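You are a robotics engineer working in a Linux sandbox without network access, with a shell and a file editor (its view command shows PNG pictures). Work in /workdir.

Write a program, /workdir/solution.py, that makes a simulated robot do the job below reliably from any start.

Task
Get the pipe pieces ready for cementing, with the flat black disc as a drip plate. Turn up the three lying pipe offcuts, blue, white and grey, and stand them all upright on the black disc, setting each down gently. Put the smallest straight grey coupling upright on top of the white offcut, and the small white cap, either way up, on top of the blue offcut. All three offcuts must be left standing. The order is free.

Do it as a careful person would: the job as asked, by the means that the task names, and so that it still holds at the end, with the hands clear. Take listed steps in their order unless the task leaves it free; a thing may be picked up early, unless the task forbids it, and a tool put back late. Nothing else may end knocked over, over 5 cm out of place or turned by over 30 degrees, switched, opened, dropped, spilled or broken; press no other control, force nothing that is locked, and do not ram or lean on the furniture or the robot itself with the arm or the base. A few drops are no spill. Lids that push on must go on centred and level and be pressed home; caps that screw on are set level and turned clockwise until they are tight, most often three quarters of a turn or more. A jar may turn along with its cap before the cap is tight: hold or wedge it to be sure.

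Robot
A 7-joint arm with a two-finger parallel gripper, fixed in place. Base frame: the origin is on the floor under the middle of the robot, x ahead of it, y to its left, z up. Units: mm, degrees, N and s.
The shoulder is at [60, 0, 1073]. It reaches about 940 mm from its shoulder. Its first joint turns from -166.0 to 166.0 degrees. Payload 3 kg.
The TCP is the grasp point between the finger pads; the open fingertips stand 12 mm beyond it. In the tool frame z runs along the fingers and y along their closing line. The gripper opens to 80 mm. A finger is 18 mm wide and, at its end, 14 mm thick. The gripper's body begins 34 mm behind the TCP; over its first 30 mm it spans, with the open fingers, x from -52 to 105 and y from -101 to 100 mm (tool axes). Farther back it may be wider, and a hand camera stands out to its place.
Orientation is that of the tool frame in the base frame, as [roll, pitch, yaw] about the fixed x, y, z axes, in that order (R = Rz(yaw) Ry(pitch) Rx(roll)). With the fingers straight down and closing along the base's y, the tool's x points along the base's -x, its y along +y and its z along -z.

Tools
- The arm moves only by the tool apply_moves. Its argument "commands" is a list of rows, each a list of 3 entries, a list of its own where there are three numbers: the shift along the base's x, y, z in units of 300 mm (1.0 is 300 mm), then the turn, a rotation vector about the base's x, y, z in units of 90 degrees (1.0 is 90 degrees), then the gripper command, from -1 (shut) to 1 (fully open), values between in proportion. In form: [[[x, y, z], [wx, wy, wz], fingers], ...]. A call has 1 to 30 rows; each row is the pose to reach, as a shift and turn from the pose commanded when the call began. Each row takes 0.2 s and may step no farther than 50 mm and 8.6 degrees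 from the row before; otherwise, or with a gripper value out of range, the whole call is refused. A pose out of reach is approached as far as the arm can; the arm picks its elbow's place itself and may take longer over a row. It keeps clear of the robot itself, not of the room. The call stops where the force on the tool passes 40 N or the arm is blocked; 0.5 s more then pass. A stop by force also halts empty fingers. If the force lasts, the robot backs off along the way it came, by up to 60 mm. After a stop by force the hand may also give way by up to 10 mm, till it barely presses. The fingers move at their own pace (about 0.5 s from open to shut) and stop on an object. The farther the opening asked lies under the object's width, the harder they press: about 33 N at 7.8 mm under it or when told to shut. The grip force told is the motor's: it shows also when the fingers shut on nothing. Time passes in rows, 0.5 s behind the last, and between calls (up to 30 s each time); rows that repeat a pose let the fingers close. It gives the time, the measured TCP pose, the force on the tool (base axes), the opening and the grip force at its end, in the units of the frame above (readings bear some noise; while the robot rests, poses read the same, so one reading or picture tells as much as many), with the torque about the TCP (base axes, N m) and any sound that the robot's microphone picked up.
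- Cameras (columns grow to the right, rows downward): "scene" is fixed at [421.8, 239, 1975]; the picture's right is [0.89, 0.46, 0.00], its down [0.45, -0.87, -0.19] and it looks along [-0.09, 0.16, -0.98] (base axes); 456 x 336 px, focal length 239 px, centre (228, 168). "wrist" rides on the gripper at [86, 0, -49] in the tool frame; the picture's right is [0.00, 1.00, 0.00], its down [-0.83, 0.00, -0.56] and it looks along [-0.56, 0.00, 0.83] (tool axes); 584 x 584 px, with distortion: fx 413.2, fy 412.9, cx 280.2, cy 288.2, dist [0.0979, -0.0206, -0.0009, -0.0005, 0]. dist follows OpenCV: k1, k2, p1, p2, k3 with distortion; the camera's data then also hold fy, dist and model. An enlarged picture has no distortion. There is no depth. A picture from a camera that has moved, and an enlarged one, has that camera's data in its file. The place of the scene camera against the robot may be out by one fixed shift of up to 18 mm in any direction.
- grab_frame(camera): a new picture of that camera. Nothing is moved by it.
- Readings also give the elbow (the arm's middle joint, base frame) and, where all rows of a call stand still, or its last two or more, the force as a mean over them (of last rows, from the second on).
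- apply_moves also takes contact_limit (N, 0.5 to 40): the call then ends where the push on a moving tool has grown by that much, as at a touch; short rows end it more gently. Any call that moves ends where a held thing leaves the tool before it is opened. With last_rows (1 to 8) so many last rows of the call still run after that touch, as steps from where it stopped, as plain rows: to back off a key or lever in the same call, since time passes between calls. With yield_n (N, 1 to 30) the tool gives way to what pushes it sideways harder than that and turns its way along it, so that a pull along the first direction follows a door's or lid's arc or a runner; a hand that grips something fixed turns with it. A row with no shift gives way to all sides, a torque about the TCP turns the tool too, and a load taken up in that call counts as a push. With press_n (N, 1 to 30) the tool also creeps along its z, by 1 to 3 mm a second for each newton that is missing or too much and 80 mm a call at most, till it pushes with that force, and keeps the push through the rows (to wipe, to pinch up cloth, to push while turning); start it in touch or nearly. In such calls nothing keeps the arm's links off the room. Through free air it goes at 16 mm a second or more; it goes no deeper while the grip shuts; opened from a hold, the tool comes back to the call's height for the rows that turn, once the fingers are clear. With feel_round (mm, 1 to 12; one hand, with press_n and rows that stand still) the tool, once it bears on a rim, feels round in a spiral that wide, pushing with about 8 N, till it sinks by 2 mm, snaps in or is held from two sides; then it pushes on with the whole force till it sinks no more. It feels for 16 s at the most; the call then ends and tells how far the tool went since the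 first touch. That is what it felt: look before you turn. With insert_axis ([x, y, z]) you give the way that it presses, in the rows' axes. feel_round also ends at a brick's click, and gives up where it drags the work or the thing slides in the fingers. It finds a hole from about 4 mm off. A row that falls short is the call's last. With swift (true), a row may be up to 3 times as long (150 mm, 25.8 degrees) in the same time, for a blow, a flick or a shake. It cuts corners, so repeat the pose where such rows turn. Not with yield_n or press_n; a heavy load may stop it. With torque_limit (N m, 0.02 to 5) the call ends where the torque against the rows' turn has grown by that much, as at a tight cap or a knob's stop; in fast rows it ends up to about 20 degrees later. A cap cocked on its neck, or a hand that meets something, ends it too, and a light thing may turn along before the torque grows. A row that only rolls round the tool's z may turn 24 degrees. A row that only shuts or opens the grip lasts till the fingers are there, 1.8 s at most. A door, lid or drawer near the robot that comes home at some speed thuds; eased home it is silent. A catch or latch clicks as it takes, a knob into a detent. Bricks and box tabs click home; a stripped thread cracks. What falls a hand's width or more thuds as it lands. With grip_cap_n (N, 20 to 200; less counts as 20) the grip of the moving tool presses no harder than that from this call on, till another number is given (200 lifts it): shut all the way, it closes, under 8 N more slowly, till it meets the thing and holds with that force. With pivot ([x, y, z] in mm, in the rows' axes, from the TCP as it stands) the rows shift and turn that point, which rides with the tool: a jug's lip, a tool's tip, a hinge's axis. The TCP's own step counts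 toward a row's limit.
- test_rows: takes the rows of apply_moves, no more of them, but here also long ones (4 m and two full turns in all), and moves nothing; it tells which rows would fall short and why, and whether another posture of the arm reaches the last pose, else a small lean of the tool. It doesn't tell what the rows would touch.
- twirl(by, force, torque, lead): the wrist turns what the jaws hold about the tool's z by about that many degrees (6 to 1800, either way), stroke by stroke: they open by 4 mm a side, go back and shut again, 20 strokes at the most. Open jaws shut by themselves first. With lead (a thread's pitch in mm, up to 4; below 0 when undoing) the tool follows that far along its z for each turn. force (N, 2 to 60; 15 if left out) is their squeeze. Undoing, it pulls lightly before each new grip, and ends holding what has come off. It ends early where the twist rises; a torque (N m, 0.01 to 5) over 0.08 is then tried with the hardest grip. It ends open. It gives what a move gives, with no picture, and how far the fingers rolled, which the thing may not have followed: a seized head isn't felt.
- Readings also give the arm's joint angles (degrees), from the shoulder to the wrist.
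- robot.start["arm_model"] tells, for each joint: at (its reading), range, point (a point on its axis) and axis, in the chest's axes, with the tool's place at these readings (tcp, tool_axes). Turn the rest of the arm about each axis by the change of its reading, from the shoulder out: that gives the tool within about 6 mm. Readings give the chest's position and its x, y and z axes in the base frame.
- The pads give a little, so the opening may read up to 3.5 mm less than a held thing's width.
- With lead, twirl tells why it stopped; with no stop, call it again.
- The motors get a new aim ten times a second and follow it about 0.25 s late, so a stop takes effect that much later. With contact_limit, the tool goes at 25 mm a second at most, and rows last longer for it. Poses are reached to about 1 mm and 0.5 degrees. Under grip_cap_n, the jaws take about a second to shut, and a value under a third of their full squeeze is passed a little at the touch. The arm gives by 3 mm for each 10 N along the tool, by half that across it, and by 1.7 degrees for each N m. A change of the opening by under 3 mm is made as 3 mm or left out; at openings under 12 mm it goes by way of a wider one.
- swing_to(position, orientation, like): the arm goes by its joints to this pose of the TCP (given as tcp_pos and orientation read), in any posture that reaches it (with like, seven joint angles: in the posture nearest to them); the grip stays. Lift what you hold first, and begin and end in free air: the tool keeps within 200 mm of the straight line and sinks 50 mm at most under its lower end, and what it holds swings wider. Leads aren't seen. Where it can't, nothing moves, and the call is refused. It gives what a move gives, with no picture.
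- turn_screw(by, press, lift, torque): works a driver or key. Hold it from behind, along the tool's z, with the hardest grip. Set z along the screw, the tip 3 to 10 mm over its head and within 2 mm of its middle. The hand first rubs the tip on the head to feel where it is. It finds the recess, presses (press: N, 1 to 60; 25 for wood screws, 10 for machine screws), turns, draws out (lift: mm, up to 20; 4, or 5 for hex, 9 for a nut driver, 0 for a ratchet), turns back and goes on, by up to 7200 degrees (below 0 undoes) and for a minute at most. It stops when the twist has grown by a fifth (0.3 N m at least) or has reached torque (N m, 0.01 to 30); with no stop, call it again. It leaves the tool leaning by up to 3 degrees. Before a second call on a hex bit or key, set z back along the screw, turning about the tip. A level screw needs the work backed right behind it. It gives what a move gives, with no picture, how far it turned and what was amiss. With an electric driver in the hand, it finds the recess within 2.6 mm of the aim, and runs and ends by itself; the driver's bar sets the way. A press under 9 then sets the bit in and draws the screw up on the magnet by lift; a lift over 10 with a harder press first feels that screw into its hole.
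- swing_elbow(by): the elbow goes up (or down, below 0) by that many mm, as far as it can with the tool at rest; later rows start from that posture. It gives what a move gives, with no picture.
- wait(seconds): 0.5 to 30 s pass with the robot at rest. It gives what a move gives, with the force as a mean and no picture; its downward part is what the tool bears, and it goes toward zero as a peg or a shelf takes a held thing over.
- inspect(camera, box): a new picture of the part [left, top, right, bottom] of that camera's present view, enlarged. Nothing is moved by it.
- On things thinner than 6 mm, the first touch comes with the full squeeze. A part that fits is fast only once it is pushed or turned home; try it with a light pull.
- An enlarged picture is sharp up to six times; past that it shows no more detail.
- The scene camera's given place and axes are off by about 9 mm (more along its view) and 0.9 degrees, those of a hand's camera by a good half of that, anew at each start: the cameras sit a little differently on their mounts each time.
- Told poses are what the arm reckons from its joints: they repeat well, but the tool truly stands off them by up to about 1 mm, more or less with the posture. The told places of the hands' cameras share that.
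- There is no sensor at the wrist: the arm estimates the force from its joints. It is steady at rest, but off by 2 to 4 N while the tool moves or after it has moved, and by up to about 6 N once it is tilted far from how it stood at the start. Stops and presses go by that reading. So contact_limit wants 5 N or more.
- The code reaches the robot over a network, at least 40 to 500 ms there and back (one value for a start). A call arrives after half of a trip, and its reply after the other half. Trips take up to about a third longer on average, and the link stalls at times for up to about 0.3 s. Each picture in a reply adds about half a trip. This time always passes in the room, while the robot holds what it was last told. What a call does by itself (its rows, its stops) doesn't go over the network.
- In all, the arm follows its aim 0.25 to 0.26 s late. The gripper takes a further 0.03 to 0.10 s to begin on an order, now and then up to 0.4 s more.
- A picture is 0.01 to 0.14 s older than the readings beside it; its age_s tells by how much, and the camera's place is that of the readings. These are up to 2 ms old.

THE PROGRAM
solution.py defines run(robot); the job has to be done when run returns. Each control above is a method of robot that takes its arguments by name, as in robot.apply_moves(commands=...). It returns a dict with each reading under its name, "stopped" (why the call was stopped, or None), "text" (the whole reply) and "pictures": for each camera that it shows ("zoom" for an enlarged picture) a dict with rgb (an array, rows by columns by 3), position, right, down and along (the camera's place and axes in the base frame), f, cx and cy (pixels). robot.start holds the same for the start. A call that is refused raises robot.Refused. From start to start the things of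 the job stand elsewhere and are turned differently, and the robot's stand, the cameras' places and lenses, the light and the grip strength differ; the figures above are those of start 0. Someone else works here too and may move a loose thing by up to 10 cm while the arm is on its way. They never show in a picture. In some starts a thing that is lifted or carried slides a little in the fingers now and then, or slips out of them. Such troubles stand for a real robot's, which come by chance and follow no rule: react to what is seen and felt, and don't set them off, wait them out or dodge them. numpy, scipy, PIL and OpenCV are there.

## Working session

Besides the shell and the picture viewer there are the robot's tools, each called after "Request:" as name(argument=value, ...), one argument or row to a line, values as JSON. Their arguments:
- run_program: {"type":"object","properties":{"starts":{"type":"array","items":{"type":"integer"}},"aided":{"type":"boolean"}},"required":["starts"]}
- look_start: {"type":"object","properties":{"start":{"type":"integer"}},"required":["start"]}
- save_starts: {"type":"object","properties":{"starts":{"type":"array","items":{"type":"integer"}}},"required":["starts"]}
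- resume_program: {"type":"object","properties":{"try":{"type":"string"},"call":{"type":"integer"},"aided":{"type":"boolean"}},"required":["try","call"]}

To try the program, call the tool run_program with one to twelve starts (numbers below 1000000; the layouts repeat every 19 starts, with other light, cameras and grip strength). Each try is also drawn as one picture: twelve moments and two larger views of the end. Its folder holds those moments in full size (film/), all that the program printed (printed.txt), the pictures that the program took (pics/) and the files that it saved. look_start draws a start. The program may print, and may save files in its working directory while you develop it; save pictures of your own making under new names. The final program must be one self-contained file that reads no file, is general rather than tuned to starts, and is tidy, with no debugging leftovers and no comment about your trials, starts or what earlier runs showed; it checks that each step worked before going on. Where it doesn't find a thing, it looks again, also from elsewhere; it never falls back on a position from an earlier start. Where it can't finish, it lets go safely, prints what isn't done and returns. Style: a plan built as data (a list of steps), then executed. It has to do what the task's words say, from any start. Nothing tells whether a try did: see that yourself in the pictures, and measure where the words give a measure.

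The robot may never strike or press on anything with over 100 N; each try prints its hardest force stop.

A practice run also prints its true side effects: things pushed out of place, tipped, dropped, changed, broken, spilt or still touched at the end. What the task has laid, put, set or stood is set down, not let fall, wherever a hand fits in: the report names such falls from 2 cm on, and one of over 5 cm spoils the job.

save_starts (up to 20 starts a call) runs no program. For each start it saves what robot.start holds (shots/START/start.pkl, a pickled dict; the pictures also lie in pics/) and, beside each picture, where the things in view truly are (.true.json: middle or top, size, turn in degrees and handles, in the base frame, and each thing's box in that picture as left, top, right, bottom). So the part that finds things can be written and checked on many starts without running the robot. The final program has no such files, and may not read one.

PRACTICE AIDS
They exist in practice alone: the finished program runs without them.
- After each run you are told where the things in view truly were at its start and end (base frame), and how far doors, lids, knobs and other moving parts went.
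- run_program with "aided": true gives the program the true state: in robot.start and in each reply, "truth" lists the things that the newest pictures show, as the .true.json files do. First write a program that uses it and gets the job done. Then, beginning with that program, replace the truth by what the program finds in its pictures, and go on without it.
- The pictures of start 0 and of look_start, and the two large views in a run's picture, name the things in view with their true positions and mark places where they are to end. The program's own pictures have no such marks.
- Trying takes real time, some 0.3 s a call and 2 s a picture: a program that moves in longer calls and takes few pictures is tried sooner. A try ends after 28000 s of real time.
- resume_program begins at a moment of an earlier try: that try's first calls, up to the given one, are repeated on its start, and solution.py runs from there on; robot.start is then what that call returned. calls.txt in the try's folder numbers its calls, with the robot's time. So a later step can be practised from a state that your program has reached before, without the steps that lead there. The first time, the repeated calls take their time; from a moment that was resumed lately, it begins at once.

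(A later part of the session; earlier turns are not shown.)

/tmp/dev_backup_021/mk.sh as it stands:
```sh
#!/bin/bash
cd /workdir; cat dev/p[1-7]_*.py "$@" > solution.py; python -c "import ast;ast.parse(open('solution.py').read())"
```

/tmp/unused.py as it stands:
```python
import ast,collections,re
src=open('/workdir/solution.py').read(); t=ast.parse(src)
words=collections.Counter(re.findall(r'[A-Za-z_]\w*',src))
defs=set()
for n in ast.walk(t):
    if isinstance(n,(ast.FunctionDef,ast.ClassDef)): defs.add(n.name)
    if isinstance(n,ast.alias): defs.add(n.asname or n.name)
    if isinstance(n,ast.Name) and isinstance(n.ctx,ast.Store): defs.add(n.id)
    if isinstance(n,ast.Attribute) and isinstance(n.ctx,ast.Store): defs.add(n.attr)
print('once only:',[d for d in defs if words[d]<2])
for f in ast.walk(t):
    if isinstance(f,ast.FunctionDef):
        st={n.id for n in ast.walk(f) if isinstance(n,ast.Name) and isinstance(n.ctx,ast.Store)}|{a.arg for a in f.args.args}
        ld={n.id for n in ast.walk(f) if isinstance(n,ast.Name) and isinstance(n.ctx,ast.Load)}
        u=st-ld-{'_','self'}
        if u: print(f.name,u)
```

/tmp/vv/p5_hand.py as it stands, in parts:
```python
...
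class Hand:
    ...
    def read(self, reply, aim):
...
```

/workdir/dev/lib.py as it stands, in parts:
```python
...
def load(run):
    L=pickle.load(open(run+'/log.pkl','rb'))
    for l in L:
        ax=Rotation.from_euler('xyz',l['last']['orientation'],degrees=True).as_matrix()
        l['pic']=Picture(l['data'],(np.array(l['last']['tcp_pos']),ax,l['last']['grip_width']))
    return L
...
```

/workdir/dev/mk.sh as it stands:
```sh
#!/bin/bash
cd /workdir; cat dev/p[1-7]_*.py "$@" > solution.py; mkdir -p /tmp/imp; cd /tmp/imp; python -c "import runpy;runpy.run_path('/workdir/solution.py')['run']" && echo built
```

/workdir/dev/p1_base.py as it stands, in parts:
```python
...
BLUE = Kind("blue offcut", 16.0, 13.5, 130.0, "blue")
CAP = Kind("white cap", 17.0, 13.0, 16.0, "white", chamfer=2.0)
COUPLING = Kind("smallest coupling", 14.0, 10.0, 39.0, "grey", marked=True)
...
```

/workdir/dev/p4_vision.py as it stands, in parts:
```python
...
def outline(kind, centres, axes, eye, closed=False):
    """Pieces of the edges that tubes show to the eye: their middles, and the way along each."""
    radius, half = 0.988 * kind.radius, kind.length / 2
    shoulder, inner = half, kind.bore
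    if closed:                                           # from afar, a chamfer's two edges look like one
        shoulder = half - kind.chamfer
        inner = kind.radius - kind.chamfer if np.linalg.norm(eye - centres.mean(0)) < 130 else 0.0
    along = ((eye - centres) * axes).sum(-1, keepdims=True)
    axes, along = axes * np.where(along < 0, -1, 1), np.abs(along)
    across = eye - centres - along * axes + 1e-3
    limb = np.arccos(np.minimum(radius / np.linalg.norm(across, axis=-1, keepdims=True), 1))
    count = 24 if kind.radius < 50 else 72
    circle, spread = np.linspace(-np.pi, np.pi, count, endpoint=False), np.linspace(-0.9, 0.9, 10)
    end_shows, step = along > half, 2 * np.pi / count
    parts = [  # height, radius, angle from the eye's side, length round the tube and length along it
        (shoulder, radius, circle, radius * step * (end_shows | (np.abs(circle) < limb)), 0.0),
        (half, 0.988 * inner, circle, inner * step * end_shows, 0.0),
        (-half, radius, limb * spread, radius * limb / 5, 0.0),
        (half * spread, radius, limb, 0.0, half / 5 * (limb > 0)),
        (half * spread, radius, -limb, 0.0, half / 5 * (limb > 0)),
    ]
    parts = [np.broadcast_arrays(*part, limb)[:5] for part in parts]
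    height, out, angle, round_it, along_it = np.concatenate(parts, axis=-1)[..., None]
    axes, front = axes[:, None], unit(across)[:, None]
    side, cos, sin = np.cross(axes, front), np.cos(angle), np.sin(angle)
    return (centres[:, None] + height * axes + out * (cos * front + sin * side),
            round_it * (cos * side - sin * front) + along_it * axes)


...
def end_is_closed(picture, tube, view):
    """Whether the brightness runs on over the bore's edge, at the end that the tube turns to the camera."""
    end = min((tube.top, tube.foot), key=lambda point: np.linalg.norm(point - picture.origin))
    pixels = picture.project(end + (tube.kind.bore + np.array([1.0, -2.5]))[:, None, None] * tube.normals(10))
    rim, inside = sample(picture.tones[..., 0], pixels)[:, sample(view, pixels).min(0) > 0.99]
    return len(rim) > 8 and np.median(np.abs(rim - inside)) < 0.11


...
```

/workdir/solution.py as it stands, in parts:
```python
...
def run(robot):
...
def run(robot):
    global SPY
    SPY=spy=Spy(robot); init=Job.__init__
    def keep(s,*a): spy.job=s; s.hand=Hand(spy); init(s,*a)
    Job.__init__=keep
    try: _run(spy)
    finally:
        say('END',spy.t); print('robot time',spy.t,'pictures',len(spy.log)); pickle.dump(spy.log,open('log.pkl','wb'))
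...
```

```bash
cd /workdir; mkdir -p dev/old4; cp dev/p[1-7]_*.py dev/old4/; cp /tmp/capreg0.pkl /tmp/capreg0_old.pkl; cp /tmp/capreg1.pkl /tmp/capreg1_old.pkl; python - <<'E'
import glob
def sub(old,new):
    n=0
    for p in sorted(glob.glob('dev/p[1-7]_*.py')):
        s=open(p).read()
        if old in s:
            assert s.count(old)==1; open(p,'w').write(s.replace(old,new)); n+=1
    assert n==1,old
sub('17.0, 13.0, 16.0, "white"','17.0, 13.5, 16.0, "white"')
sub("""    shoulder, inner = half, kind.bore
    if closed:                                           # from afar, a chamfer's two edges look like one
        shoulder = half - kind.chamfer
""","""    near, far, inner = half, kind.chamfer - half, kind.bore
    if closed:                                           # from afar, a chamfer's two edges look like one
        near, far = half - kind.chamfer, -half
""")
sub("        (shoulder, radius, circle,","        (near, radius, circle,")
sub("        (-half, radius, limb * spread,","        (far, radius, limb * spread,")
sub("np.array([1.0, -2.5])","np.array([0.5, -3.0])")
E
dev/mk.sh; (timeout 570 python dev/t_capreg.py 0 2 > /tmp/cv0.txt 2>&1 &); timeout 570 python dev/t_capreg.py 1 2 > /tmp/cv1.txt 2>&1; ls -la /tmp/capreg*; cat /tmp/cv0.txt /tmp/cv1.txt
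```

```text
built
-rw-r--r-- 1 agent agent 28630 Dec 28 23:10 /tmp/capreg0.pkl
-rw-r--r-- 1 agent agent 28487 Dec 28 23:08 /tmp/capreg0_old.pkl
-rw-r--r-- 1 agent agent 28763 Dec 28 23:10 /tmp/capreg1.pkl
-rw-r--r-- 1 agent agent 29049 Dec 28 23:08 /tmp/capreg1_old.pkl
```

```bash
cd /workdir; sleep 20; ls -la /tmp/capreg*; pgrep -fa t_capreg; python - <<'E'
import pickle,numpy as np
from collections import Counter
for suf in ('_old',''):
    O=sum((pickle.load(open(f'/tmp/capreg{i}{suf}.pkl','rb')) for i in (0,1)),[])
    print(suf,Counter((bool(o[2]),o[3],o[4]) for o in O)); print(' true pics',len({o[:2] for o in O if o[2]}),'mean',np.mean([o[5] for o in O if o[2]]).round(3),'false',[(o[0],o[1],o[3],o[4],o[5]) for o in O if not o[2]])
E
```

```text
-rw-r--r-- 1 agent agent 28630 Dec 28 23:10 /tmp/capreg0.pkl
-rw-r--r-- 1 agent agent 28487 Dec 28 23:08 /tmp/capreg0_old.pkl
-rw-r--r-- 1 agent agent 28763 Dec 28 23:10 /tmp/capreg1.pkl
-rw-r--r-- 1 agent agent 29049 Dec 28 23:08 /tmp/capreg1_old.pkl
_old Counter({(True, True, False): 378, (False, True, False): 20, (False, False, True): 1, (False, True, True): 1})
 true pics 190 mean 0.709 false [('034_start402', 1, True, False, 0.76), ('034_start402', 1, True, False, 0.76), ('034_start402', 4, True, False, 0.71), ('034_start402', 4, True, False, 0.71), ('034_start402', 5, True, False, 0.81), ('034_start402', 5, True, False, 0.81), ('033_start389', 27, False, True, 0.63), ('034_start403', 0, True, False, 0.75), ('034_start403', 0, True, False, 0.75), ('034_start403', 1, True, False, 0.71), ('034_start403', 1, True, False, 0.55), ('034_start403', 4, True, False, 0.67), ('034_start403', 4, True, False, 0.67), ('034_start403', 5, True, False, 0.79), ('034_start403', 5, True, False, 0.79), ('034_start403', 6, True, False, 0.62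), ('034_start403', 6, True, False, 0.62), ('034_start403', 7, True, False, 0.73), ('034_start403', 7, True, False, 0.73), ('034_start405', 27, True, False, 0.58), ('034_start405', 27, True, False, 0.57), ('034_start405', 27, True, True, 0.56)]
 Counter({(True, True, False): 377, (False, True, False): 20, (False, False, True): 1, (False, True, True): 1})
 true pics 190 mean 0.723 false [('034_start402', 1, True, False, 0.77), ('034_start402', 1, True, False, 0.77), ('034_start402', 4, True, False, 0.72), ('034_start402', 4, True, False, 0.72), ('034_start402', 5, True, False, 0.77), ('034_start402', 5, True, False, 0.77), ('033_start389', 27, False, True, 0.6), ('034_start403', 0, True, False, 0.76), ('034_start403', 0, True, False, 0.76), ('034_start403', 1, True, False, 0.72), ('034_start403', 1, True, False, 0.55), ('034_start403', 4, True, False, 0.68), ('034_start403', 4, True, False, 0.68), ('034_start403', 5, True, False, 0.79), ('034_start403', 5, True, False, 0.79), ('034_start403', 6, True, False, 0.67), ('034_start403', 6, True, False, 0.67), ('034_start403', 7, True, False, 0.72), ('034_start403', 7, True, False, 0.72), ('034_start405', 27, True, False, 0.57), ('034_start405', 27, True, True, 0.57), ('034_start405', 27, True, False, 0.57)]
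```

```bash
cd /workdir; dev/mk.sh; awk 'length>120' solution.py; python /tmp/unused.py; grep -c Spy solution.py; md5sum solution.py; cp solution.py dev/solution_run045.py
```

```text
built
once only: []
0
096fbdeb884c4a8a5b1e126da0f1c957  solution.py
```

Request:
run_program(
  starts=[512,513,514,515,516,517,518,519,520,521],
)

```text
start 512: the simulator could not run this start; take another

start 513: the simulator could not run this start; take another

start 514: the program ran to its end; ended at 550 s after 252 calls; force stops 0; side effects: none; picture: runs/045_start514/film.png
truly, at the start (base frame, mm): pipe offcut middle [438.0, 354.0, 875.0], turned -45.0 degrees; reactor disc middle [617.0, 482.0, 863.0], turned 40.0 degrees; pipe coupling middle [163.0, 729.0, 884.0], turned -136.0 degrees; pipe offcut middle [566.0, 240.0, 875.0], turned -45.0 degrees; pipe offcut middle [668.0, 103.0, 875.0], turned -45.0 degrees; end cap middle [518.0, 403.0, 868.0], turned -21.0 degrees
truly, at the end (base frame, mm): pipe offcut middle [574.0, 497.0, 917.0], turned 15.0 degrees; reactor disc middle [617.0, 482.0, 863.0], turned 40.0 degrees; pipe coupling middle [575.0, 497.0, 987.0], turned 121.0 degrees; pipe offcut middle [638.0, 502.0, 907.0], turned 41.0 degrees; pipe offcut middle [626.0, 439.0, 932.0], turned 39.0 degrees; end cap middle [625.0, 441.0, 1005.0], turned -104.0 degrees; small parts bin middle [767.0, 541.0, 1230.0], turned -135.0 degrees; small parts bin middle [845.0, 463.0, 1230.0], turned -135.0 degrees
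Trying again: the arm fell short of a pose.
Trying again: the fingers did not close on the white cap.

start 515: the program did not end by itself; ended at 38 s after 34 calls; force stops 0; side effects: none; picture: runs/045_start515/film.png
truly, at the start (base frame, mm): pipe offcut middle [510.0, -110.0, 875.0], turned -90.0 degrees; reactor disc middle [844.0, -178.0, 863.0], turned -145.0 degrees; pipe coupling middle [581.0, 351.0, 884.0], turned 179.0 degrees; pipe offcut middle [520.0, -280.0, 875.0], turned -90.0 degrees; pipe offcut middle [495.0, -450.0, 875.0], turned -90.0 degrees; end cap middle [436.0, -166.0, 868.0], turned -4.0 degrees
truly, at the end (base frame, mm): pipe offcut middle [510.0, -110.0, 875.0], turned -90.0 degrees; reactor disc middle [844.0, -178.0, 863.0], turned -145.0 degrees; pipe coupling middle [581.0, 351.0, 884.0], turned 179.0 degrees; pipe offcut middle [520.0, -280.0, 875.0], turned -90.0 degrees; pipe offcut middle [495.0, -450.0, 875.0], turned -90.0 degrees; end cap middle [436.0, -166.0, 868.0], turned -4.0 degrees

start 516: the program ran to its end; ended at 547 s after 247 calls; force stops 0; side effects: none; picture: runs/045_start516/film.png
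truly, at the start (base frame, mm): pipe offcut middle [438.0, 283.0, 875.0], turned -45.0 degrees; reactor disc middle [893.0, 218.0, 863.0], turned -66.0 degrees; pipe coupling middle [163.0, 659.0, 884.0], turned -136.0 degrees; pipe offcut middle [566.0, 170.0, 875.0], turned -45.0 degrees; pipe offcut middle [668.0, 32.0, 875.0], turned -45.0 degrees; end cap middle [480.0, 207.0, 868.0], turned -140.0 degrees; parts tray middle [283.0, 594.0, 915.0], turned -132.0 degrees; pipe elbow middle [382.0, 588.0, 883.0], turned -122.0 degrees; small parts bin middle [534.0, 704.0, 1200.0], turned -135.0 degrees; small parts bin middle [689.0, 548.0, 1230.0], turned -135.0 degrees; pipe coupling middle [129.0, 610.0, 887.0], turned -121.0 degrees; small parts bin middle [456.0, 781.0, 1200.0], turned -135.0 degrees
truly, at the end (base frame, mm): pipe offcut middle [861.0, 250.0, 917.0], turned -118.0 degrees; reactor disc middle [893.0, 218.0, 863.0], turned -66.0 degrees; pipe coupling middle [860.0, 249.0, 987.0], turned 71.0 degrees; pipe offcut middle [920.0, 225.0, 907.0], turned -45.0 degrees; pipe offcut middle [881.0, 175.0, 932.0], turned -18.0 degrees; end cap middle [882.0, 177.0, 1005.0], turned -7.0 degrees; small parts bin middle [845.0, 392.0, 1230.0], turned -135.0 degrees; small parts bin middle [767.0, 470.0, 1230.0], turned -135.0 degrees; small parts bin middle [689.0, 548.0, 1230.0], turned -135.0 degrees
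Trying again: the fingers did not close on the white cap.

start 517: the program ran to its end; ended at 685 s after 275 calls; force stops 0; side effects: none; picture: runs/045_start517/film.png
truly, at the start (base frame, mm): pipe offcut middle [403.0, 318.0, 875.0], turned -45.0 degrees; reactor disc middle [677.0, 484.0, 863.0], turned -59.0 degrees; pipe coupling middle [127.0, 694.0, 884.0], turned -136.0 degrees; pipe offcut middle [530.0, 205.0, 875.0], turned -45.0 degrees; pipe offcut middle [633.0, 67.0, 875.0], turned -45.0 degrees; end cap middle [598.0, 112.0, 868.0], turned 135.0 degrees; small parts bin middle [732.0, 506.0, 1230.0], turned -135.0 degrees; flare nut middle [732.0, 506.0, 1214.0], turned 101.0 degrees; small parts bin middle [810.0, 428.0, 1230.0], turned -135.0 degrees; thread tape middle [810.0, 428.0, 1212.0], turned -19.0 degrees
truly, at the end (base frame, mm): pipe offcut middle [635.0, 501.0, 917.0], turned -4.0 degrees; reactor disc middle [677.0, 484.0, 863.0], turned -59.0 degrees; pipe coupling middle [637.0, 501.0, 987.0], turned 64.0 degrees; pipe offcut middle [702.0, 503.0, 907.0], turned -7.0 degrees; pipe offcut middle [683.0, 441.0, 932.0], turned 20.0 degrees; end cap middle [683.0, 443.0, 1005.0], turned -67.0 degrees; flare nut middle [732.0, 506.0, 1214.0], turned 101.0 degrees; small parts bin middle [732.0, 506.0, 1230.0], turned -135.0 degrees; cable gland middle [654.0, 583.0, 1219.0], turned 168.0 degrees; small parts bin middle [654.0, 583.0, 1230.0], turned -135.0 degrees; thread tape middle [810.0, 428.0, 1212.0], turned -19.0 degrees; small parts bin middle [810.0, 428.0, 1230.0], turned -135.0 degrees; thread tape middle [499.0, 739.0, 1182.0], turned 169.0 degrees; small parts bin middle [499.0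, 739.0, 1200.0], turned -135.0 degrees; pipe elbow middle [347.0, 623.0, 883.0], turned -122.0 degrees; small parts bin middle [421.0, 817.0, 1200.0], turned -135.0 degrees

start 518: the program ran to its end; ended at 514 s after 308 calls; force stops 0; side effects: none; picture: runs/045_start518/film.png
truly, at the start (base frame, mm): pipe offcut middle [438.0, 283.0, 875.0], turned -45.0 degrees; reactor disc middle [767.0, 320.0, 863.0], turned 17.0 degrees; pipe coupling middle [163.0, 659.0, 884.0], turned -136.0 degrees; pipe offcut middle [566.0, 170.0, 875.0], turned -45.0 degrees; pipe offcut middle [668.0, 32.0, 875.0], turned -45.0 degrees; end cap middle [608.0, 101.0, 868.0], turned 81.0 degrees
truly, at the end (base frame, mm): pipe offcut middle [731.0, 348.0, 917.0], turned -18.0 degrees; reactor disc middle [767.0, 320.0, 863.0], turned 17.0 degrees; pipe coupling middle [731.0, 346.0, 987.0], turned 43.0 degrees; pipe offcut middle [793.0, 333.0, 907.0], turned 9.0 degrees; pipe offcut middle [763.0, 278.0, 932.0], turned -122.0 degrees; end cap middle [763.0, 280.0, 1005.0], turned -13.0 degrees; small parts bin middle [767.0, 470.0, 1230.0], turned -135.0 degrees; cable gland middle [689.0, 548.0, 1219.0], turned 168.0 degrees; small parts bin middle [689.0, 548.0, 1230.0], turned -135.0 degrees
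Trying again: the blue offcut is no longer in the fingers.
Trying again: the blue offcut is no longer in the fingers.

start 519: the program did not end by itself; ended at 52 s after 34 calls; force stops 0; side effects: none; picture: runs/045_start519/film.png
truly, at the start (base frame, mm): pipe offcut middle [474.0, 247.0, 875.0], turned -45.0 degrees; reactor disc middle [692.0, 298.0, 863.0], turned 99.0 degrees; pipe coupling middle [198.0, 623.0, 884.0], turned -136.0 degrees; pipe offcut middle [601.0, 134.0, 875.0], turned -45.0 degrees; pipe offcut middle [704.0, -4.0, 875.0], turned -45.0 degrees; end cap middle [521.0, 76.0, 868.0], turned 74.0 degrees; small parts bin middle [725.0, 513.0, 1230.0], turned -135.0 degrees; flare nut middle [803.0, 435.0, 1214.0], turned 101.0 degrees; small parts bin middle [803.0, 435.0, 1230.0], turned -135.0 degrees; pipe elbow middle [418.0, 553.0, 883.0], turned -122.0 degrees; small parts bin middle [569.0, 668.0, 1200.0], turned -135.0 degrees; parts tray middle [318.0, 559.0, 915.0], turned -132.0 degrees; small parts bin middle [880.0, 357.0, 1230.0], turned -135.0 degrees; pipe coupling middle [256.0, 580.0, 892.0], turned -131.0 degrees; pipe elbow middle [354.0, 619.0, 880.0], turned -138.0 degrees
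truly, at the end (base frame, mm): pipe offcut middle [474.0, 247.0, 875.0], turned -45.0 degrees; reactor disc middle [692.0, 298.0, 863.0], turned 99.0 degrees; pipe coupling middle [198.0, 623.0, 884.0], turned -136.0 degrees; pipe offcut middle [601.0, 134.0, 875.0], turned -45.0 degrees; pipe offcut middle [704.0, -4.0, 875.0], turned -45.0 degrees; end cap middle [521.0, 76.0, 868.0], turned 74.0 degrees

start 520: the program ran to its end; ended at 859 s after 429 calls; force stops 0; side effects: none; picture: runs/045_start520/film.png
truly, at the start (base frame, mm): pipe offcut middle [560.0, -110.0, 875.0], turned -90.0 degrees; reactor disc middle [914.0, -189.0, 863.0], turned -174.0 degrees; pipe coupling middle [631.0, 350.0, 884.0], turned 178.0 degrees; pipe offcut middle [570.0, -280.0, 875.0], turned -90.0 degrees; pipe offcut middle [545.0, -450.0, 875.0], turned -90.0 degrees; end cap middle [578.0, -355.0, 868.0], turned 81.0 degrees
truly, at the end (base frame, mm): pipe offcut middle [900.0, -148.0, 917.0], turned -129.0 degrees; reactor disc middle [914.0, -189.0, 863.0], turned -174.0 degrees; pipe coupling middle [900.0, -149.0, 987.0], turned 104.0 degrees; pipe offcut middle [943.0, -197.0, 907.0], turned -92.0 degrees; pipe offcut middle [883.0, -222.0, 932.0], turned 170.0 degrees; end cap middle [885.0, -220.0, 1005.0], turned -90.0 degrees; cable gland middle [925.0, -100.0, 1219.0], turned 123.0 degrees; small parts bin middle [925.0, -100.0, 1230.0], turned 180.0 degrees; flare nut middle [925.0, -210.0, 1214.0], turned 56.0 degrees; small parts bin middle [925.0, -210.0, 1230.0], turned 180.0 degrees; thread tape middle [925.0, -320.0, 1212.0], turned -64.0 degrees; small parts bin middle [925.0, -320.0, 1230.0], turned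 180.0 degrees; small parts bin middle [925.0, 120.0, 1200.0], turned 180.0 degrees; thread tape middle [925.0, 120.0, 1182.0], turned 124.0 degrees; small parts bin middle [925.0, 230.0, 1200.0], turned 180.0 degrees; flare nut middle [925.0, 230.0, 1184.0], turned 160.0 degrees
Trying again: the grey offcut is no longer in the fingers.
Trying again: the blue offcut is no longer in the fingers.
Trying again: the blue offcut is no longer in the fingers.
Trying again: the fingers did not close on the smallest coupling.
Trying again: the white cap is no longer in the fingers.

start 521: the simulator could not run this start; take another
```

```bash
cd /workdir; ls runs | grep 045; for s in 515 519; do echo == $s; ls -la runs/045_start$s; cat runs/045_start$s/printed.txt; tail -8 runs/045_start$s/calls.txt; done; ls -la runs/045_start512 runs/045_start513 runs/045_start521; for s in 514 516 517 518 520; do echo == $s; sed -n 30,38p runs/045_start$s/calls.txt | tr '\n' ';'; echo; done; free -m; df -h /workdir /tmp; ps aux --sort=-%cpu | head
```

```text
045_start512
045_start513
045_start514
045_start515
045_start516
045_start517
045_start518
045_start519
045_start520
045_start521
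== 515
total 1316
drwxr-xr-x   4 agent agent    4096 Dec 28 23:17 .
drwxr-xr-x 124 agent agent    4096 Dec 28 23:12 ..
-rw-r--r--   1 agent agent     648 Jan  1  1970 calls.txt
drwxr-xr-x   2 agent agent    4096 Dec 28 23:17 film
-rw-r--r--   1 agent agent 1232695 Jan  1  1970 film.png
drwxr-xr-x   2 agent agent    4096 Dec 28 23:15 pics
-rw-r--r--   1 agent agent       0 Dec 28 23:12 printed.txt
-rw-r--r--   1 agent agent   92910 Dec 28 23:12 solution.py
27 26.2 s wait
28 26.4 s grab_frame
29 26.6 s test_rows
30 31.4 s apply_moves
31 32.8 s wait
32 33.1 s grab_frame
33 34.3 s test_rows
34 38.3 s apply_moves
== 519
total 1276
drwxr-xr-x   4 agent agent    4096 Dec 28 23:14 .
drwxr-xr-x 124 agent agent    4096 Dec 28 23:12 ..
-rw-r--r--   1 agent agent     648 Jan  1  1970 calls.txt
drwxr-xr-x   2 agent agent    4096 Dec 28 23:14 film
-rw-r--r--   1 agent agent 1189426 Jan  1  1970 film.png
drwxr-xr-x   2 agent agent    4096 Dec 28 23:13 pics
-rw-r--r--   1 agent agent       0 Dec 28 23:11 printed.txt
-rw-r--r--   1 agent agent   92910 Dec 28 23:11 solution.py
27 30.4 s wait
28 30.6 s grab_frame
29 41.1 s test_rows
30 46.5 s apply_moves
31 47.7 s wait
32 48.0 s grab_frame
33 48.7 s test_rows
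34 51.6 s apply_moves
runs/045_start512:
total 108
drwxr-xr-x   4 agent agent  4096 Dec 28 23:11 .
drwxr-xr-x 124 agent agent  4096 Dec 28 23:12 ..
drwxr-xr-x   2 agent agent  4096 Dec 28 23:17 .link
drwxr-xr-x   2 agent agent  4096 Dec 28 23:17 pics
-rw-r--r--   1 agent agent     0 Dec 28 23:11 printed.txt
-rw-r--r--   1 agent agent 92910 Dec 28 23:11 solution.py

runs/045_start513:
total 108
drwxr-xr-x   4 agent agent  4096 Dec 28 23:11 .
drwxr-xr-x 124 agent agent  4096 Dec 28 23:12 ..
drwxr-xr-x   2 agent agent  4096 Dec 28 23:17 .link
drwxr-xr-x   2 agent agent  4096 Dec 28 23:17 pics
-rw-r--r--   1 agent agent     0 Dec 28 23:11 printed.txt
-rw-r--r--   1 agent agent 92910 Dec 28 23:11 solution.py

runs/045_start521:
total 108
drwxr-xr-x   4 agent agent  4096 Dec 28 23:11 .
drwxr-xr-x 124 agent agent  4096 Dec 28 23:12 ..
drwxr-xr-x   2 agent agent  4096 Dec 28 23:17 .link
drwxr-xr-x   2 agent agent  4096 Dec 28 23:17 pics
-rw-r--r--   1 agent agent     0 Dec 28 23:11 printed.txt
-rw-r--r--   1 agent agent 92910 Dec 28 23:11 solution.py
== 514
30 36.2 s apply_moves;31 37.7 s wait;32 38.2 s grab_frame;33 39.4 s test_rows;34 42.6 s apply_moves;35 73.8 s wait;36 74.3 s grab_frame;37 75.5 s test_rows;38 78.0 s apply_moves;
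== 516
30 39.9 s apply_moves;31 41.4 s wait;32 41.8 s grab_frame;33 43.1 s test_rows;34 47.5 s apply_moves;35 78.7 s wait;36 79.1 s grab_frame;37 80.3 s test_rows;38 82.9 s apply_moves;
== 517
30 44.3 s test_rows;31 48.1 s apply_moves;32 52.0 s apply_moves;33 53.6 s wait;34 54.2 s grab_frame;35 55.3 s test_rows;36 59.4 s apply_moves;37 60.9 s wait;38 61.5 s grab_frame;
== 518
30 29.2 s grab_frame;31 48.8 s test_rows;32 63.4 s apply_moves;33 64.3 s swing_elbow;34 67.6 s apply_moves;35 68.7 s wait;36 68.8 s grab_frame;37 69.1 s test_rows;38 72.1 s apply_moves;
== 520
30 33.2 s apply_moves;31 34.6 s wait;32 35.2 s grab_frame;33 65.4 s test_rows;34 68.5 s apply_moves;35 70.0 s swing_elbow;36 73.0 s apply_moves;37 74.4 s wait;38 74.8 s grab_frame;
               total        used        free      shared  buff/cache   available
Mem:            3984         370        3579          13         262        3613
Swap:              0           0           0
Filesystem      Size  Used Avail Use% Mounted on
/dev/vda        252G  9.3G   72G  12% /
/dev/vda        252G  9.3G   72G  12% /
USER       PID %CPU %MEM    VSZ   RSS TTY      STAT START   TIME COMMAND
root         1  0.3  0.3  67008 14844 ?        S<Ll 01:51   4:47 /process_api --firecracker-init --addr 0.0.0.0:2024 --max-ws-buffer-size 32768 --block-local-connections --log-vsock-port 5002 --control-vsock-port 5001 --listen-vsock-port 2024 --tcp-readiness-only --auth-required
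root     17457  0.2  0.0      0     0 ?        I    23:24   0:03 [kdamond.0]
root        51  0.1  0.0      0     0 ?        S    01:51   2:15 [kswapd0]
root     14229  0.1  0.0      0     0 ?        I    23:17   0:02 [kworker/0:2-cgroup_pidlist_destroy]
root      9522  0.0  0.0      0     0 ?        I    23:39   0:00 [kworker/0:0-events]
root      4544  0.0  0.0      0     0 ?        I    23:34   0:00 [kworker/1:3-cgroup_pidlist_destroy]
root     11238  0.0  0.0      0     0 ?        I    23:44   0:00 [kworker/1:1-mm_percpu_wq]
root        43  0.0  0.0      0     0 ?        SN   01:51   0:20 [khugepaged]
```

```bash
cd /workdir; for s in 514 518 517; do echo == $s; awk '{t=$2; if (t-p>9) print $0, "  (+" t-p ")"; p=t}' runs/045_start$s/calls.txt; done; ls runs/045_start514 runs/045_start514/film
```

```text
== 514
35 73.8 s wait   (+31.2)
41 110.4 s test_rows   (+30.4)
52 161.1 s test_rows   (+30.4)
== 518
31 48.8 s test_rows   (+19.6)
32 63.4 s apply_moves   (+14.6)
50 114.1 s test_rows   (+30.1)
56 151.2 s test_rows   (+29.6)
== 517
45 105.5 s apply_moves   (+33.1)
46 136.9 s wait   (+31.4)
47 167.4 s grab_frame   (+30.5)
48 177.4 s test_rows   (+10)
53 216.9 s test_rows   (+30.6)
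runs/045_start514:
calls.txt
film
film.png
pics
printed.txt
solution.py

runs/045_start514/film:
00_0s.png
01_17s.png
02_43s.png
03_110s.png
04_131s.png
05_194s.png
06_228s.png
07_283s.png
08_333s.png
09_393s.png
10_488s.png
11_550s.png
```

View /workdir/runs/045_start520/film.png

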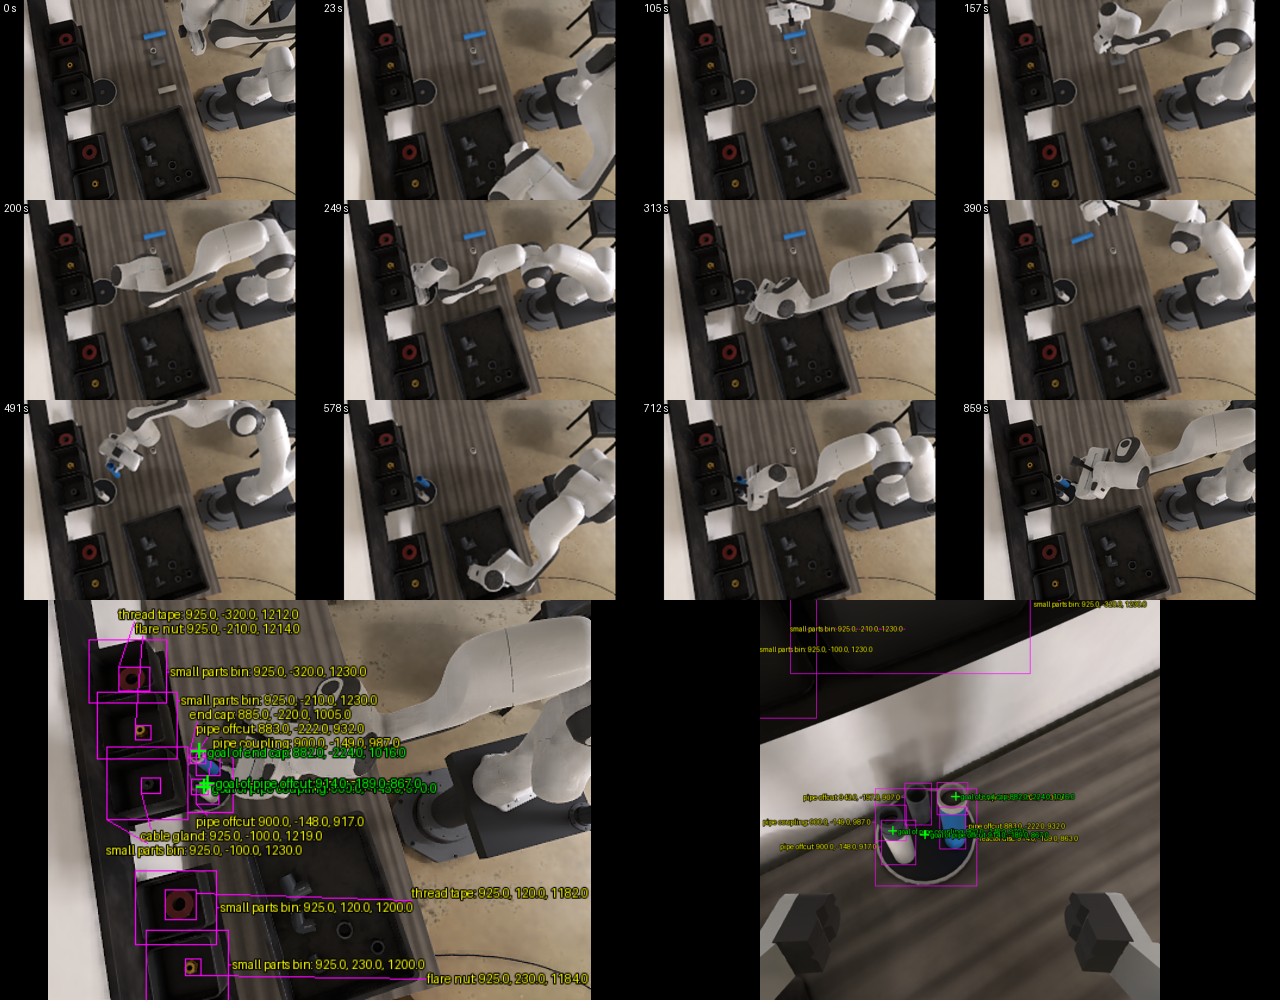

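```bash
cd /workdir
dev/mk.sh; awk 'length>120' solution.py; python /tmp/unused.py; (timeout 400 python dev/fake.py 0 8 > /tmp/f0.txt 2>&1 &) ; timeout 400 python dev/fake.py 20 8 > /tmp/f1.txt 2>&1; sleep 3; cut -c1-160 /tmp/f0.txt /tmp/f1.txt; md5sum solution.py; cp solution.py dev/solution_run046.py; rm -f /tmp/loads.pkl.bak; pgrep -fa python | grep -v versions
```

```text
built
once only: []
0 OK   calls 209 tests 42 swings 0 minj6 26 cpu 17 [] ['slip grey offcut', 'moved white offcut', 'slip white cap'] {}
1 OK   calls 160 tests 28 swings 0 minj6 25 cpu 9 [] [] {}
2 OK   calls 173 tests 32 swings 0 minj6 17 cpu 13 [] ['moved smallest coupling'] {}
3 OK   calls 174 tests 34 swings 0 minj6 23 cpu 21 [] ['moved smallest coupling', 'rake'] {}
4 OK   calls 157 tests 28 swings 0 minj6 13 cpu 9 [] [] {}
5 OK   calls 170 tests 30 swings 1 minj6 23 cpu 9 [] [] {}
6 OK   calls 167 tests 32 swings 0 minj6 16 cpu 11 [] ['moved blue offcut'] {}
7 OK   calls 187 tests 31 swings 0 minj6 14 cpu 11 [] [] {}
20 OK   calls 235 tests 47 swings 0 minj6 27 cpu 29 [] ['slip grey offcut', 'moved smallest coupling', 'rake', 'rake', 'slip white cap'] {}
21 OK   calls 208 tests 37 swings 1 minj6 17 cpu 15 [] ['moved grey offcut'] {}
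22 OK   calls 180 tests 33 swings 0 minj6 23 cpu 14 ['hand'] ['moved white cap', 'slip white cap'] {}
23 OK   calls 186 tests 36 swings 1 minj6 13 cpu 13 [] ['moved white offcut', 'rake'] {}
24 OK   calls 162 tests 29 swings 0 minj6 22 cpu 10 [] ['moved white cap'] {}
25 OK   calls 208 tests 38 swings 0 minj6 30 cpu 20 [] ['slip grey offcut', 'moved smallest coupling', 'rake'] {}
26 OK   calls 249 tests 41 swings 0 minj6 13 cpu 28 [] ['moved blue offcut', 'slip grey offcut', 'rake'] {}
27 OK   calls 164 tests 32 swings 0 minj6 16 cpu 11 [] ['moved white offcut'] {}
65c5551f462e1c6119b24f086c894890  solution.py
```

Request:
run_program(
  starts=[522,523,524,525,526],
)

```text
start 522: the program ran to its end; ended at 363 s after 236 calls; force stops 0; side effects: none; picture: runs/046_start522/film.png
truly, at the start (base frame, mm): pipe offcut middle [438.0, 283.0, 875.0], turned -45.0 degrees; reactor disc middle [805.0, 151.0, 863.0], turned 18.0 degrees; pipe coupling middle [163.0, 659.0, 884.0], turned -136.0 degrees; pipe offcut middle [566.0, 170.0, 875.0], turned -45.0 degrees; pipe offcut middle [668.0, 32.0, 875.0], turned -45.0 degrees; end cap middle [575.0, 363.0, 868.0], turned -31.0 degrees
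truly, at the end (base frame, mm): pipe offcut middle [775.0, 185.0, 917.0], turned -31.0 degrees; reactor disc middle [805.0, 151.0, 863.0], turned 18.0 degrees; pipe coupling middle [777.0, 184.0, 987.0], turned 90.0 degrees; pipe offcut middle [834.0, 158.0, 907.0], turned -3.0 degrees; pipe offcut middle [790.0, 109.0, 932.0], turned 9.0 degrees; end cap middle [792.0, 111.0, 1005.0], turned -96.0 degrees; thread tape middle [845.0, 393.0, 1212.0], turned -19.0 degrees; small parts bin middle [845.0, 393.0, 1230.0], turned -135.0 degrees; flare nut middle [767.0, 470.0, 1214.0], turned 101.0 degrees; small parts bin middle [767.0, 470.0, 1230.0], turned -135.0 degrees

start 523: the program ran to its end; ended at 645 s after 452 calls; force stops 0; side effects: none; picture: runs/046_start523/film.png
truly, at the start (base frame, mm): pipe offcut middle [403.0, 247.0, 875.0], turned -45.0 degrees; reactor disc middle [861.0, 233.0, 863.0], turned -136.0 degrees; pipe coupling middle [127.0, 623.0, 884.0], turned -136.0 degrees; pipe offcut middle [530.0, 134.0, 875.0], turned -45.0 degrees; pipe offcut middle [633.0, -4.0, 875.0], turned -45.0 degrees; end cap middle [350.0, 281.0, 868.0], turned -161.0 degrees
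truly, at the end (base frame, mm): pipe offcut middle [828.0, 264.0, 917.0], turned -62.0 degrees; reactor disc middle [861.0, 233.0, 863.0], turned -136.0 degrees; pipe coupling middle [829.0, 264.0, 987.0], turned -118.0 degrees; pipe offcut middle [889.0, 242.0, 907.0], turned -21.0 degrees; pipe offcut middle [850.0, 188.0, 932.0], turned -2.0 degrees; end cap middle [851.0, 190.0, 1005.0], turned 124.0 degrees; small parts bin middle [810.0, 357.0, 1230.0], turned -135.0 degrees; small parts bin middle [732.0, 435.0, 1230.0], turned -135.0 degrees; small parts bin middle [654.0, 513.0, 1230.0], turned -135.0 degrees
Trying again: the grey offcut is no longer in the fingers.
Trying again: the white offcut is no longer in the fingers.
Trying again: the fingers did not close on the smallest coupling.
Trying again: the smallest coupling is no longer in the fingers.

start 524: the program ran to its end; ended at 356 s after 232 calls; force stops 0; side effects: none; picture: runs/046_start524/film.png
truly, at the start (base frame, mm): pipe offcut middle [368.0, 283.0, 875.0], turned -45.0 degrees; reactor disc middle [631.0, 275.0, 863.0], turned -13.0 degrees; pipe coupling middle [92.0, 659.0, 884.0], turned -136.0 degrees; pipe offcut middle [495.0, 170.0, 875.0], turned -45.0 degrees; pipe offcut middle [598.0, 32.0, 875.0], turned -45.0 degrees; end cap middle [544.0, 98.0, 868.0], turned -138.0 degrees; thread tape middle [774.0, 392.0, 1212.0], turned -19.0 degrees; small parts bin middle [774.0, 392.0, 1230.0], turned -135.0 degrees
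truly, at the end (base frame, mm): pipe offcut middle [593.0, 300.0, 917.0], turned -1.0 degrees; reactor disc middle [631.0, 275.0, 863.0], turned -13.0 degrees; pipe coupling middle [595.0, 299.0, 987.0], turned 99.0 degrees; pipe offcut middle [659.0, 287.0, 907.0], turned 56.0 degrees; pipe offcut middle [628.0, 229.0, 932.0], turned 52.0 degrees; end cap middle [629.0, 231.0, 1005.0], turned 158.0 degrees; thread tape middle [774.0, 392.0, 1212.0], turned -19.0 degrees; small parts bin middle [774.0, 392.0, 1230.0], turned -135.0 degrees; flare nut middle [696.0, 470.0, 1214.0], turned 101.0 degrees; small parts bin middle [697.0, 470.0, 1230.0], turned -135.0 degrees; cable gland middle [619.0, 548.0, 1219.0], turned 168.0 degrees; small parts bin middle [619.0, 548.0, 1230.0], turned -135.0 degrees

start 525: the program ran to its end; ended at 492 s after 284 calls; force stops 1, the hardest at 40 N; side effects: none; picture: runs/046_start525/film.png
truly, at the start (base frame, mm): pipe offcut middle [510.0, -110.0, 875.0], turned -90.0 degrees; reactor disc middle [684.0, -300.0, 863.0], turned 41.0 degrees; pipe coupling middle [581.0, 351.0, 884.0], turned 179.0 degrees; pipe offcut middle [520.0, -280.0, 875.0], turned -90.0 degrees; pipe offcut middle [495.0, -450.0, 875.0], turned -90.0 degrees; end cap middle [425.0, 19.0, 868.0], turned 79.0 degrees; parts tray middle [620.0, 220.0, 915.0], turned -177.0 degrees; pipe coupling middle [591.0, 279.0, 892.0], turned -176.0 degrees; pipe elbow middle [686.0, 145.0, 883.0], turned -167.0 degrees; pipe coupling middle [523.0, 340.0, 887.0], turned -166.0 degrees; pipe elbow middle [688.0, 238.0, 880.0], turned 177.0 degrees; small parts bin middle [875.0, 120.0, 1200.0], turned -180.0 degrees; pipe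 elbow middle [674.0, 344.0, 877.0], turned -171.0 degrees; cable gland middle [875.0, -100.0, 1219.0], turned 123.0 degrees; small parts bin middle [875.0, -100.0, 1230.0], turned -180.0 degrees
truly, at the end (base frame, mm): pipe offcut middle [680.0, -256.0, 917.0], turned -67.0 degrees; reactor disc middle [684.0, -300.0, 863.0], turned 41.0 degrees; pipe coupling middle [680.0, -258.0, 987.0], turned 85.0 degrees; pipe offcut middle [710.0, -313.0, 907.0], turned -22.0 degrees; pipe offcut middle [647.0, -324.0, 932.0], turned 0.0 degrees; end cap middle [649.0, -323.0, 1005.0], turned 105.0 degrees; thread tape middle [875.0, -320.0, 1212.0], turned -64.0 degrees; small parts bin middle [875.0, -320.0, 1230.0], turned -180.0 degrees; flare nut middle [875.0, -210.0, 1214.0], turned 56.0 degrees; small parts bin middle [875.0, -210.0, 1230.0], turned -180.0 degrees; cable gland middle [875.0, -100.0, 1219.0], turned 123.0 degrees; small parts bin middle [875.0, -100.0, 1230.0], turned -180.0 degrees
Trying again: the grey offcut has moved.
Trying again: the blue offcut is no longer in the fingers.

start 526: the program ran to its end; ended at 563 s after 362 calls; force stops 0; side effects: none; picture: runs/046_start526/film.png
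truly, at the start (base frame, mm): pipe offcut middle [474.0, 247.0, 875.0], turned -45.0 degrees; reactor disc middle [795.0, 259.0, 863.0], turned -105.0 degrees; pipe coupling middle [198.0, 623.0, 884.0], turned -136.0 degrees; pipe offcut middle [601.0, 134.0, 875.0], turned -45.0 degrees; pipe offcut middle [704.0, -4.0, 875.0], turned -45.0 degrees; end cap middle [639.0, 217.0, 868.0], turned -42.0 degrees; pipe coupling middle [164.0, 575.0, 887.0], turned -121.0 degrees; pipe coupling middle [256.0, 580.0, 892.0], turned -131.0 degrees; parts tray middle [318.0, 559.0, 915.0], turned -132.0 degrees; small parts bin middle [491.0, 746.0, 1200.0], turned -135.0 degrees; flare nut middle [491.0, 746.0, 1184.0], turned -155.0 degrees; pipe elbow middle [354.0, 619.0, 880.0], turned -138.0 degrees; small parts bin middle [414.0, 824.0, 1200.0], turned -135.0 degrees; pipe elbow middle [418.0, 553.0, 883.0], turned -122.0 degrees; pipe elbow middle [269.0, 684.0, 877.0], turned -126.0 degrees; small parts bin middle [569.0, 668.0, 1200.0], turned -135.0 degrees
truly, at the end (base frame, mm): pipe offcut middle [762.0, 288.0, 917.0], turned -23.0 degrees; reactor disc middle [795.0, 259.0, 863.0], turned -105.0 degrees; pipe coupling middle [763.0, 288.0, 987.0], turned 139.0 degrees; pipe offcut middle [822.0, 269.0, 907.0], turned 5.0 degrees; pipe offcut middle [786.0, 215.0, 932.0], turned 16.0 degrees; end cap middle [786.0, 216.0, 1005.0], turned -46.0 degrees; thread tape middle [880.0, 357.0, 1212.0], turned -19.0 degrees; small parts bin middle [880.0, 357.0, 1230.0], turned -135.0 degrees; flare nut middle [803.0, 435.0, 1214.0], turned 101.0 degrees; small parts bin middle [803.0, 435.0, 1230.0], turned -135.0 degrees; cable gland middle [725.0, 513.0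, 1219.0], turned 168.0 degrees; small parts bin middle [725.0, 513.0, 1230.0], turned -135.0 degrees
Trying again: the smallest coupling is no longer in the fingers.
Trying again: the smallest coupling is no longer in the fingers.
```

```bash
cd /workdir; cat runs/046_start525/calls.txt | awk '{printf "%s:%s:%s ", $1,$2,$4} NR%10==0 {print ""}' | sed 's/apply_moves/M/g; s/grab_frame/PIC/g; s/test_rows/t/g; s/wait/w/g'; ls runs/046_start525/pics | grep png | tr '\n' ' '
```

```text
1:0.7:t 2:5.3:M 3:6.5:swing_elbow 4:7.8:w 5:8.2:PIC 6:8.8:t 7:11.0:M 8:12.3:w 9:12.7:PIC 10:13.2:t 
11:15.2:M 12:16.6:w 13:16.9:PIC 14:17.5:t 15:20.0:M 16:21.3:w 17:21.6:PIC 18:22.2:t 19:24.4:M 20:25.7:w 
21:26.0:PIC 22:26.7:t 23:29.1:M 24:30.4:w 25:30.8:PIC 26:31.3:t 27:33.6:M 28:34.9:w 29:35.2:PIC 30:46.0:t 
31:49.6:M 32:50.9:w 33:51.2:PIC 34:52.0:t 35:55.2:M 36:56.6:w 37:56.9:PIC 38:57.7:t 39:59.9:M 40:61.0:swing_elbow 
41:62.9:M 42:64.2:w 43:64.5:PIC 44:65.3:t 45:67.1:M 46:70.2:M 47:73.2:M 48:74.8:M 49:76.2:w 50:76.5:PIC 
51:77.2:t 52:78.7:M 53:80.0:w 54:80.3:PIC 55:109.0:t 56:112.2:M 57:114.0:swing_elbow 58:115.4:w 59:115.7:PIC 60:117.7:M 
61:118.0:t 62:120.0:M 63:121.4:w 64:121.7:PIC 65:122.8:t 66:124.8:M 67:126.2:M 68:127.5:w 69:127.9:PIC 70:129.3:t 
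71:132.2:M 72:135.0:M 73:136.3:w 74:136.7:PIC 75:137.7:t 76:139.1:M 77:140.4:w 78:140.8:PIC 79:142.7:M 80:143.1:t 
81:147.5:M 82:148.8:w 83:149.2:PIC 84:151.1:M 85:153.9:M 86:155.3:M 87:157.0:M 88:158.3:w 89:158.6:PIC 90:160.0:t 
91:161.8:M 92:165.9:M 93:169.9:M 94:171.7:M 95:173.1:w 96:173.4:PIC 97:176.3:M 98:177.7:M 99:179.1:w 100:179.4:PIC 
101:181.9:M 102:183.3:M 103:184.7:M 104:190.0:M 105:191.4:M 106:193.2:M 107:194.6:w 108:194.9:PIC 109:195.9:t 110:197.7:M 
111:199.1:M 112:202.1:M 113:205.2:M 114:206.6:M 115:208.2:M 116:209.7:M 117:211.0:w 118:211.3:PIC 119:212.3:t 120:215.0:M 
121:216.3:w 122:216.6:PIC 123:218.6:M 124:219.0:t 125:220.4:M 126:224.7:M 127:226.1:M 128:227.4:w 129:227.8:PIC 130:229.7:M 
131:232.5:M 132:233.9:M 133:235.6:M 134:236.9:w 135:237.2:PIC 136:238.6:t 137:240.7:M 138:246.1:M 139:247.5:M 140:248.9:w 
141:249.2:PIC 142:252.1:M 143:253.4:w 144:253.8:PIC 145:259.7:M 146:261.1:M 147:262.9:M 148:264.3:w 149:264.6:PIC 150:265.6:t 
151:268.4:M 152:269.8:M 153:271.1:w 154:271.5:PIC 155:272.5:t 156:275.2:M 157:276.5:w 158:276.8:PIC 159:278.8:M 160:279.2:t 
161:281.2:M 162:282.6:w 163:282.9:PIC 164:284.8:M 165:287.6:M 166:289.2:M 167:291.2:M 168:293.1:M 169:293.8:t 170:295.8:M 
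171:297.4:M 172:298.8:w 173:299.1:PIC 174:301.1:M 175:301.4:t 176:303.5:M 177:304.8:w 178:305.1:PIC 179:307.1:M 180:309.9:M 
181:311.3:M 182:312.9:M 183:314.3:w 184:314.6:PIC 185:316.1:t 186:318.0:M 187:322.2:M 188:326.4:M 189:328.3:M 190:329.6:w 
191:329.9:PIC 192:332.9:M 193:334.2:w 194:334.5:PIC 195:336.8:M 196:341.9:M 197:343.3:M 198:345.1:M 199:346.5:w 200:346.8:PIC 
201:347.9:t 202:349.3:M 203:354.6:M 204:355.9:swing_elbow 205:357.3:M 206:358.8:M 207:360.1:w 208:360.4:PIC 209:362.2:M 210:362.6:t 
211:364.9:M 212:366.2:swing_elbow 213:367.6:w 214:367.9:PIC 215:369.8:M 216:372.6:M 217:374.1:M 218:375.7:M 219:377.0:w 220:377.4:PIC 
221:378.6:t 222:381.0:M 223:382.2:swing_elbow 224:386.0:M 225:389.8:M 226:391.2:w 227:391.5:PIC 228:394.1:M 229:395.4:w 230:395.8:PIC 
231:402.2:M 232:403.6:M 233:405.4:M 234:406.8:w 235:407.1:PIC 236:408.1:t 237:411.7:M 238:413.1:M 239:414.5:w 240:414.8:PIC 
241:416.6:M 242:417.0:t 243:420.8:M 244:422.1:w 245:422.5:PIC 246:424.4:M 247:427.2:M 248:429.2:M 249:430.8:M 250:432.1:w 
251:432.5:PIC 252:434.4:t 253:435.9:M 254:440.7:M 255:442.1:M 256:443.9:M 257:445.3:w 258:445.6:PIC 259:448.9:M 260:450.2:w 
261:450.6:PIC 262:456.8:M 263:458.0:M 264:459.8:M 265:461.2:w 266:461.5:PIC 267:462.5:t 268:464.9:M 269:466.4:M 270:467.7:w 
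271:468.0:PIC 272:469.1:t 273:471.8:M 274:473.1:w 275:473.4:PIC 276:475.2:t 277:477.0:M 278:478.4:M 279:482.7:M 280:486.9:M 
281:488.3:M 282:490.0:M 283:491.3:w 284:491.6:PIC 000_scene.png 000_wrist.png 006_wrist.png 011_wrist.png 016_wrist.png 020_wrist.png 025_wrist.png 030_wrist.png 035_wrist.png 040_wrist.png 046_wrist.png 053_wrist.png 062_wrist.png 066_wrist.png 073_wrist.png 078_wrist.png 084_wrist.png 091_wrist.png 095_wrist.png 101_wrist.png 108_wrist.png 116_wrist.png 121_wrist.png 130_wrist.png 141_wrist.png 146_wrist.png 154_wrist.png 160_wrist.png 167_wrist.png 171_wrist.png 176_wrist.png 182_wrist.png 186_wrist.png 192_wrist.png 203_wrist.png 208_wrist.png 214_wrist.png 222_wrist.png 226_wrist.png 232_wrist.png 241_wrist.png 247_wrist.png 254_wrist.png 261_wrist.png 265_wrist.png 270_wrist.png 275_wrist.png 281_wrist.png 287_wrist.png 295_wrist.png 298_wrist.png 303_wrist.png 309_wrist.png 313_wrist.png 323_wrist.png 
```

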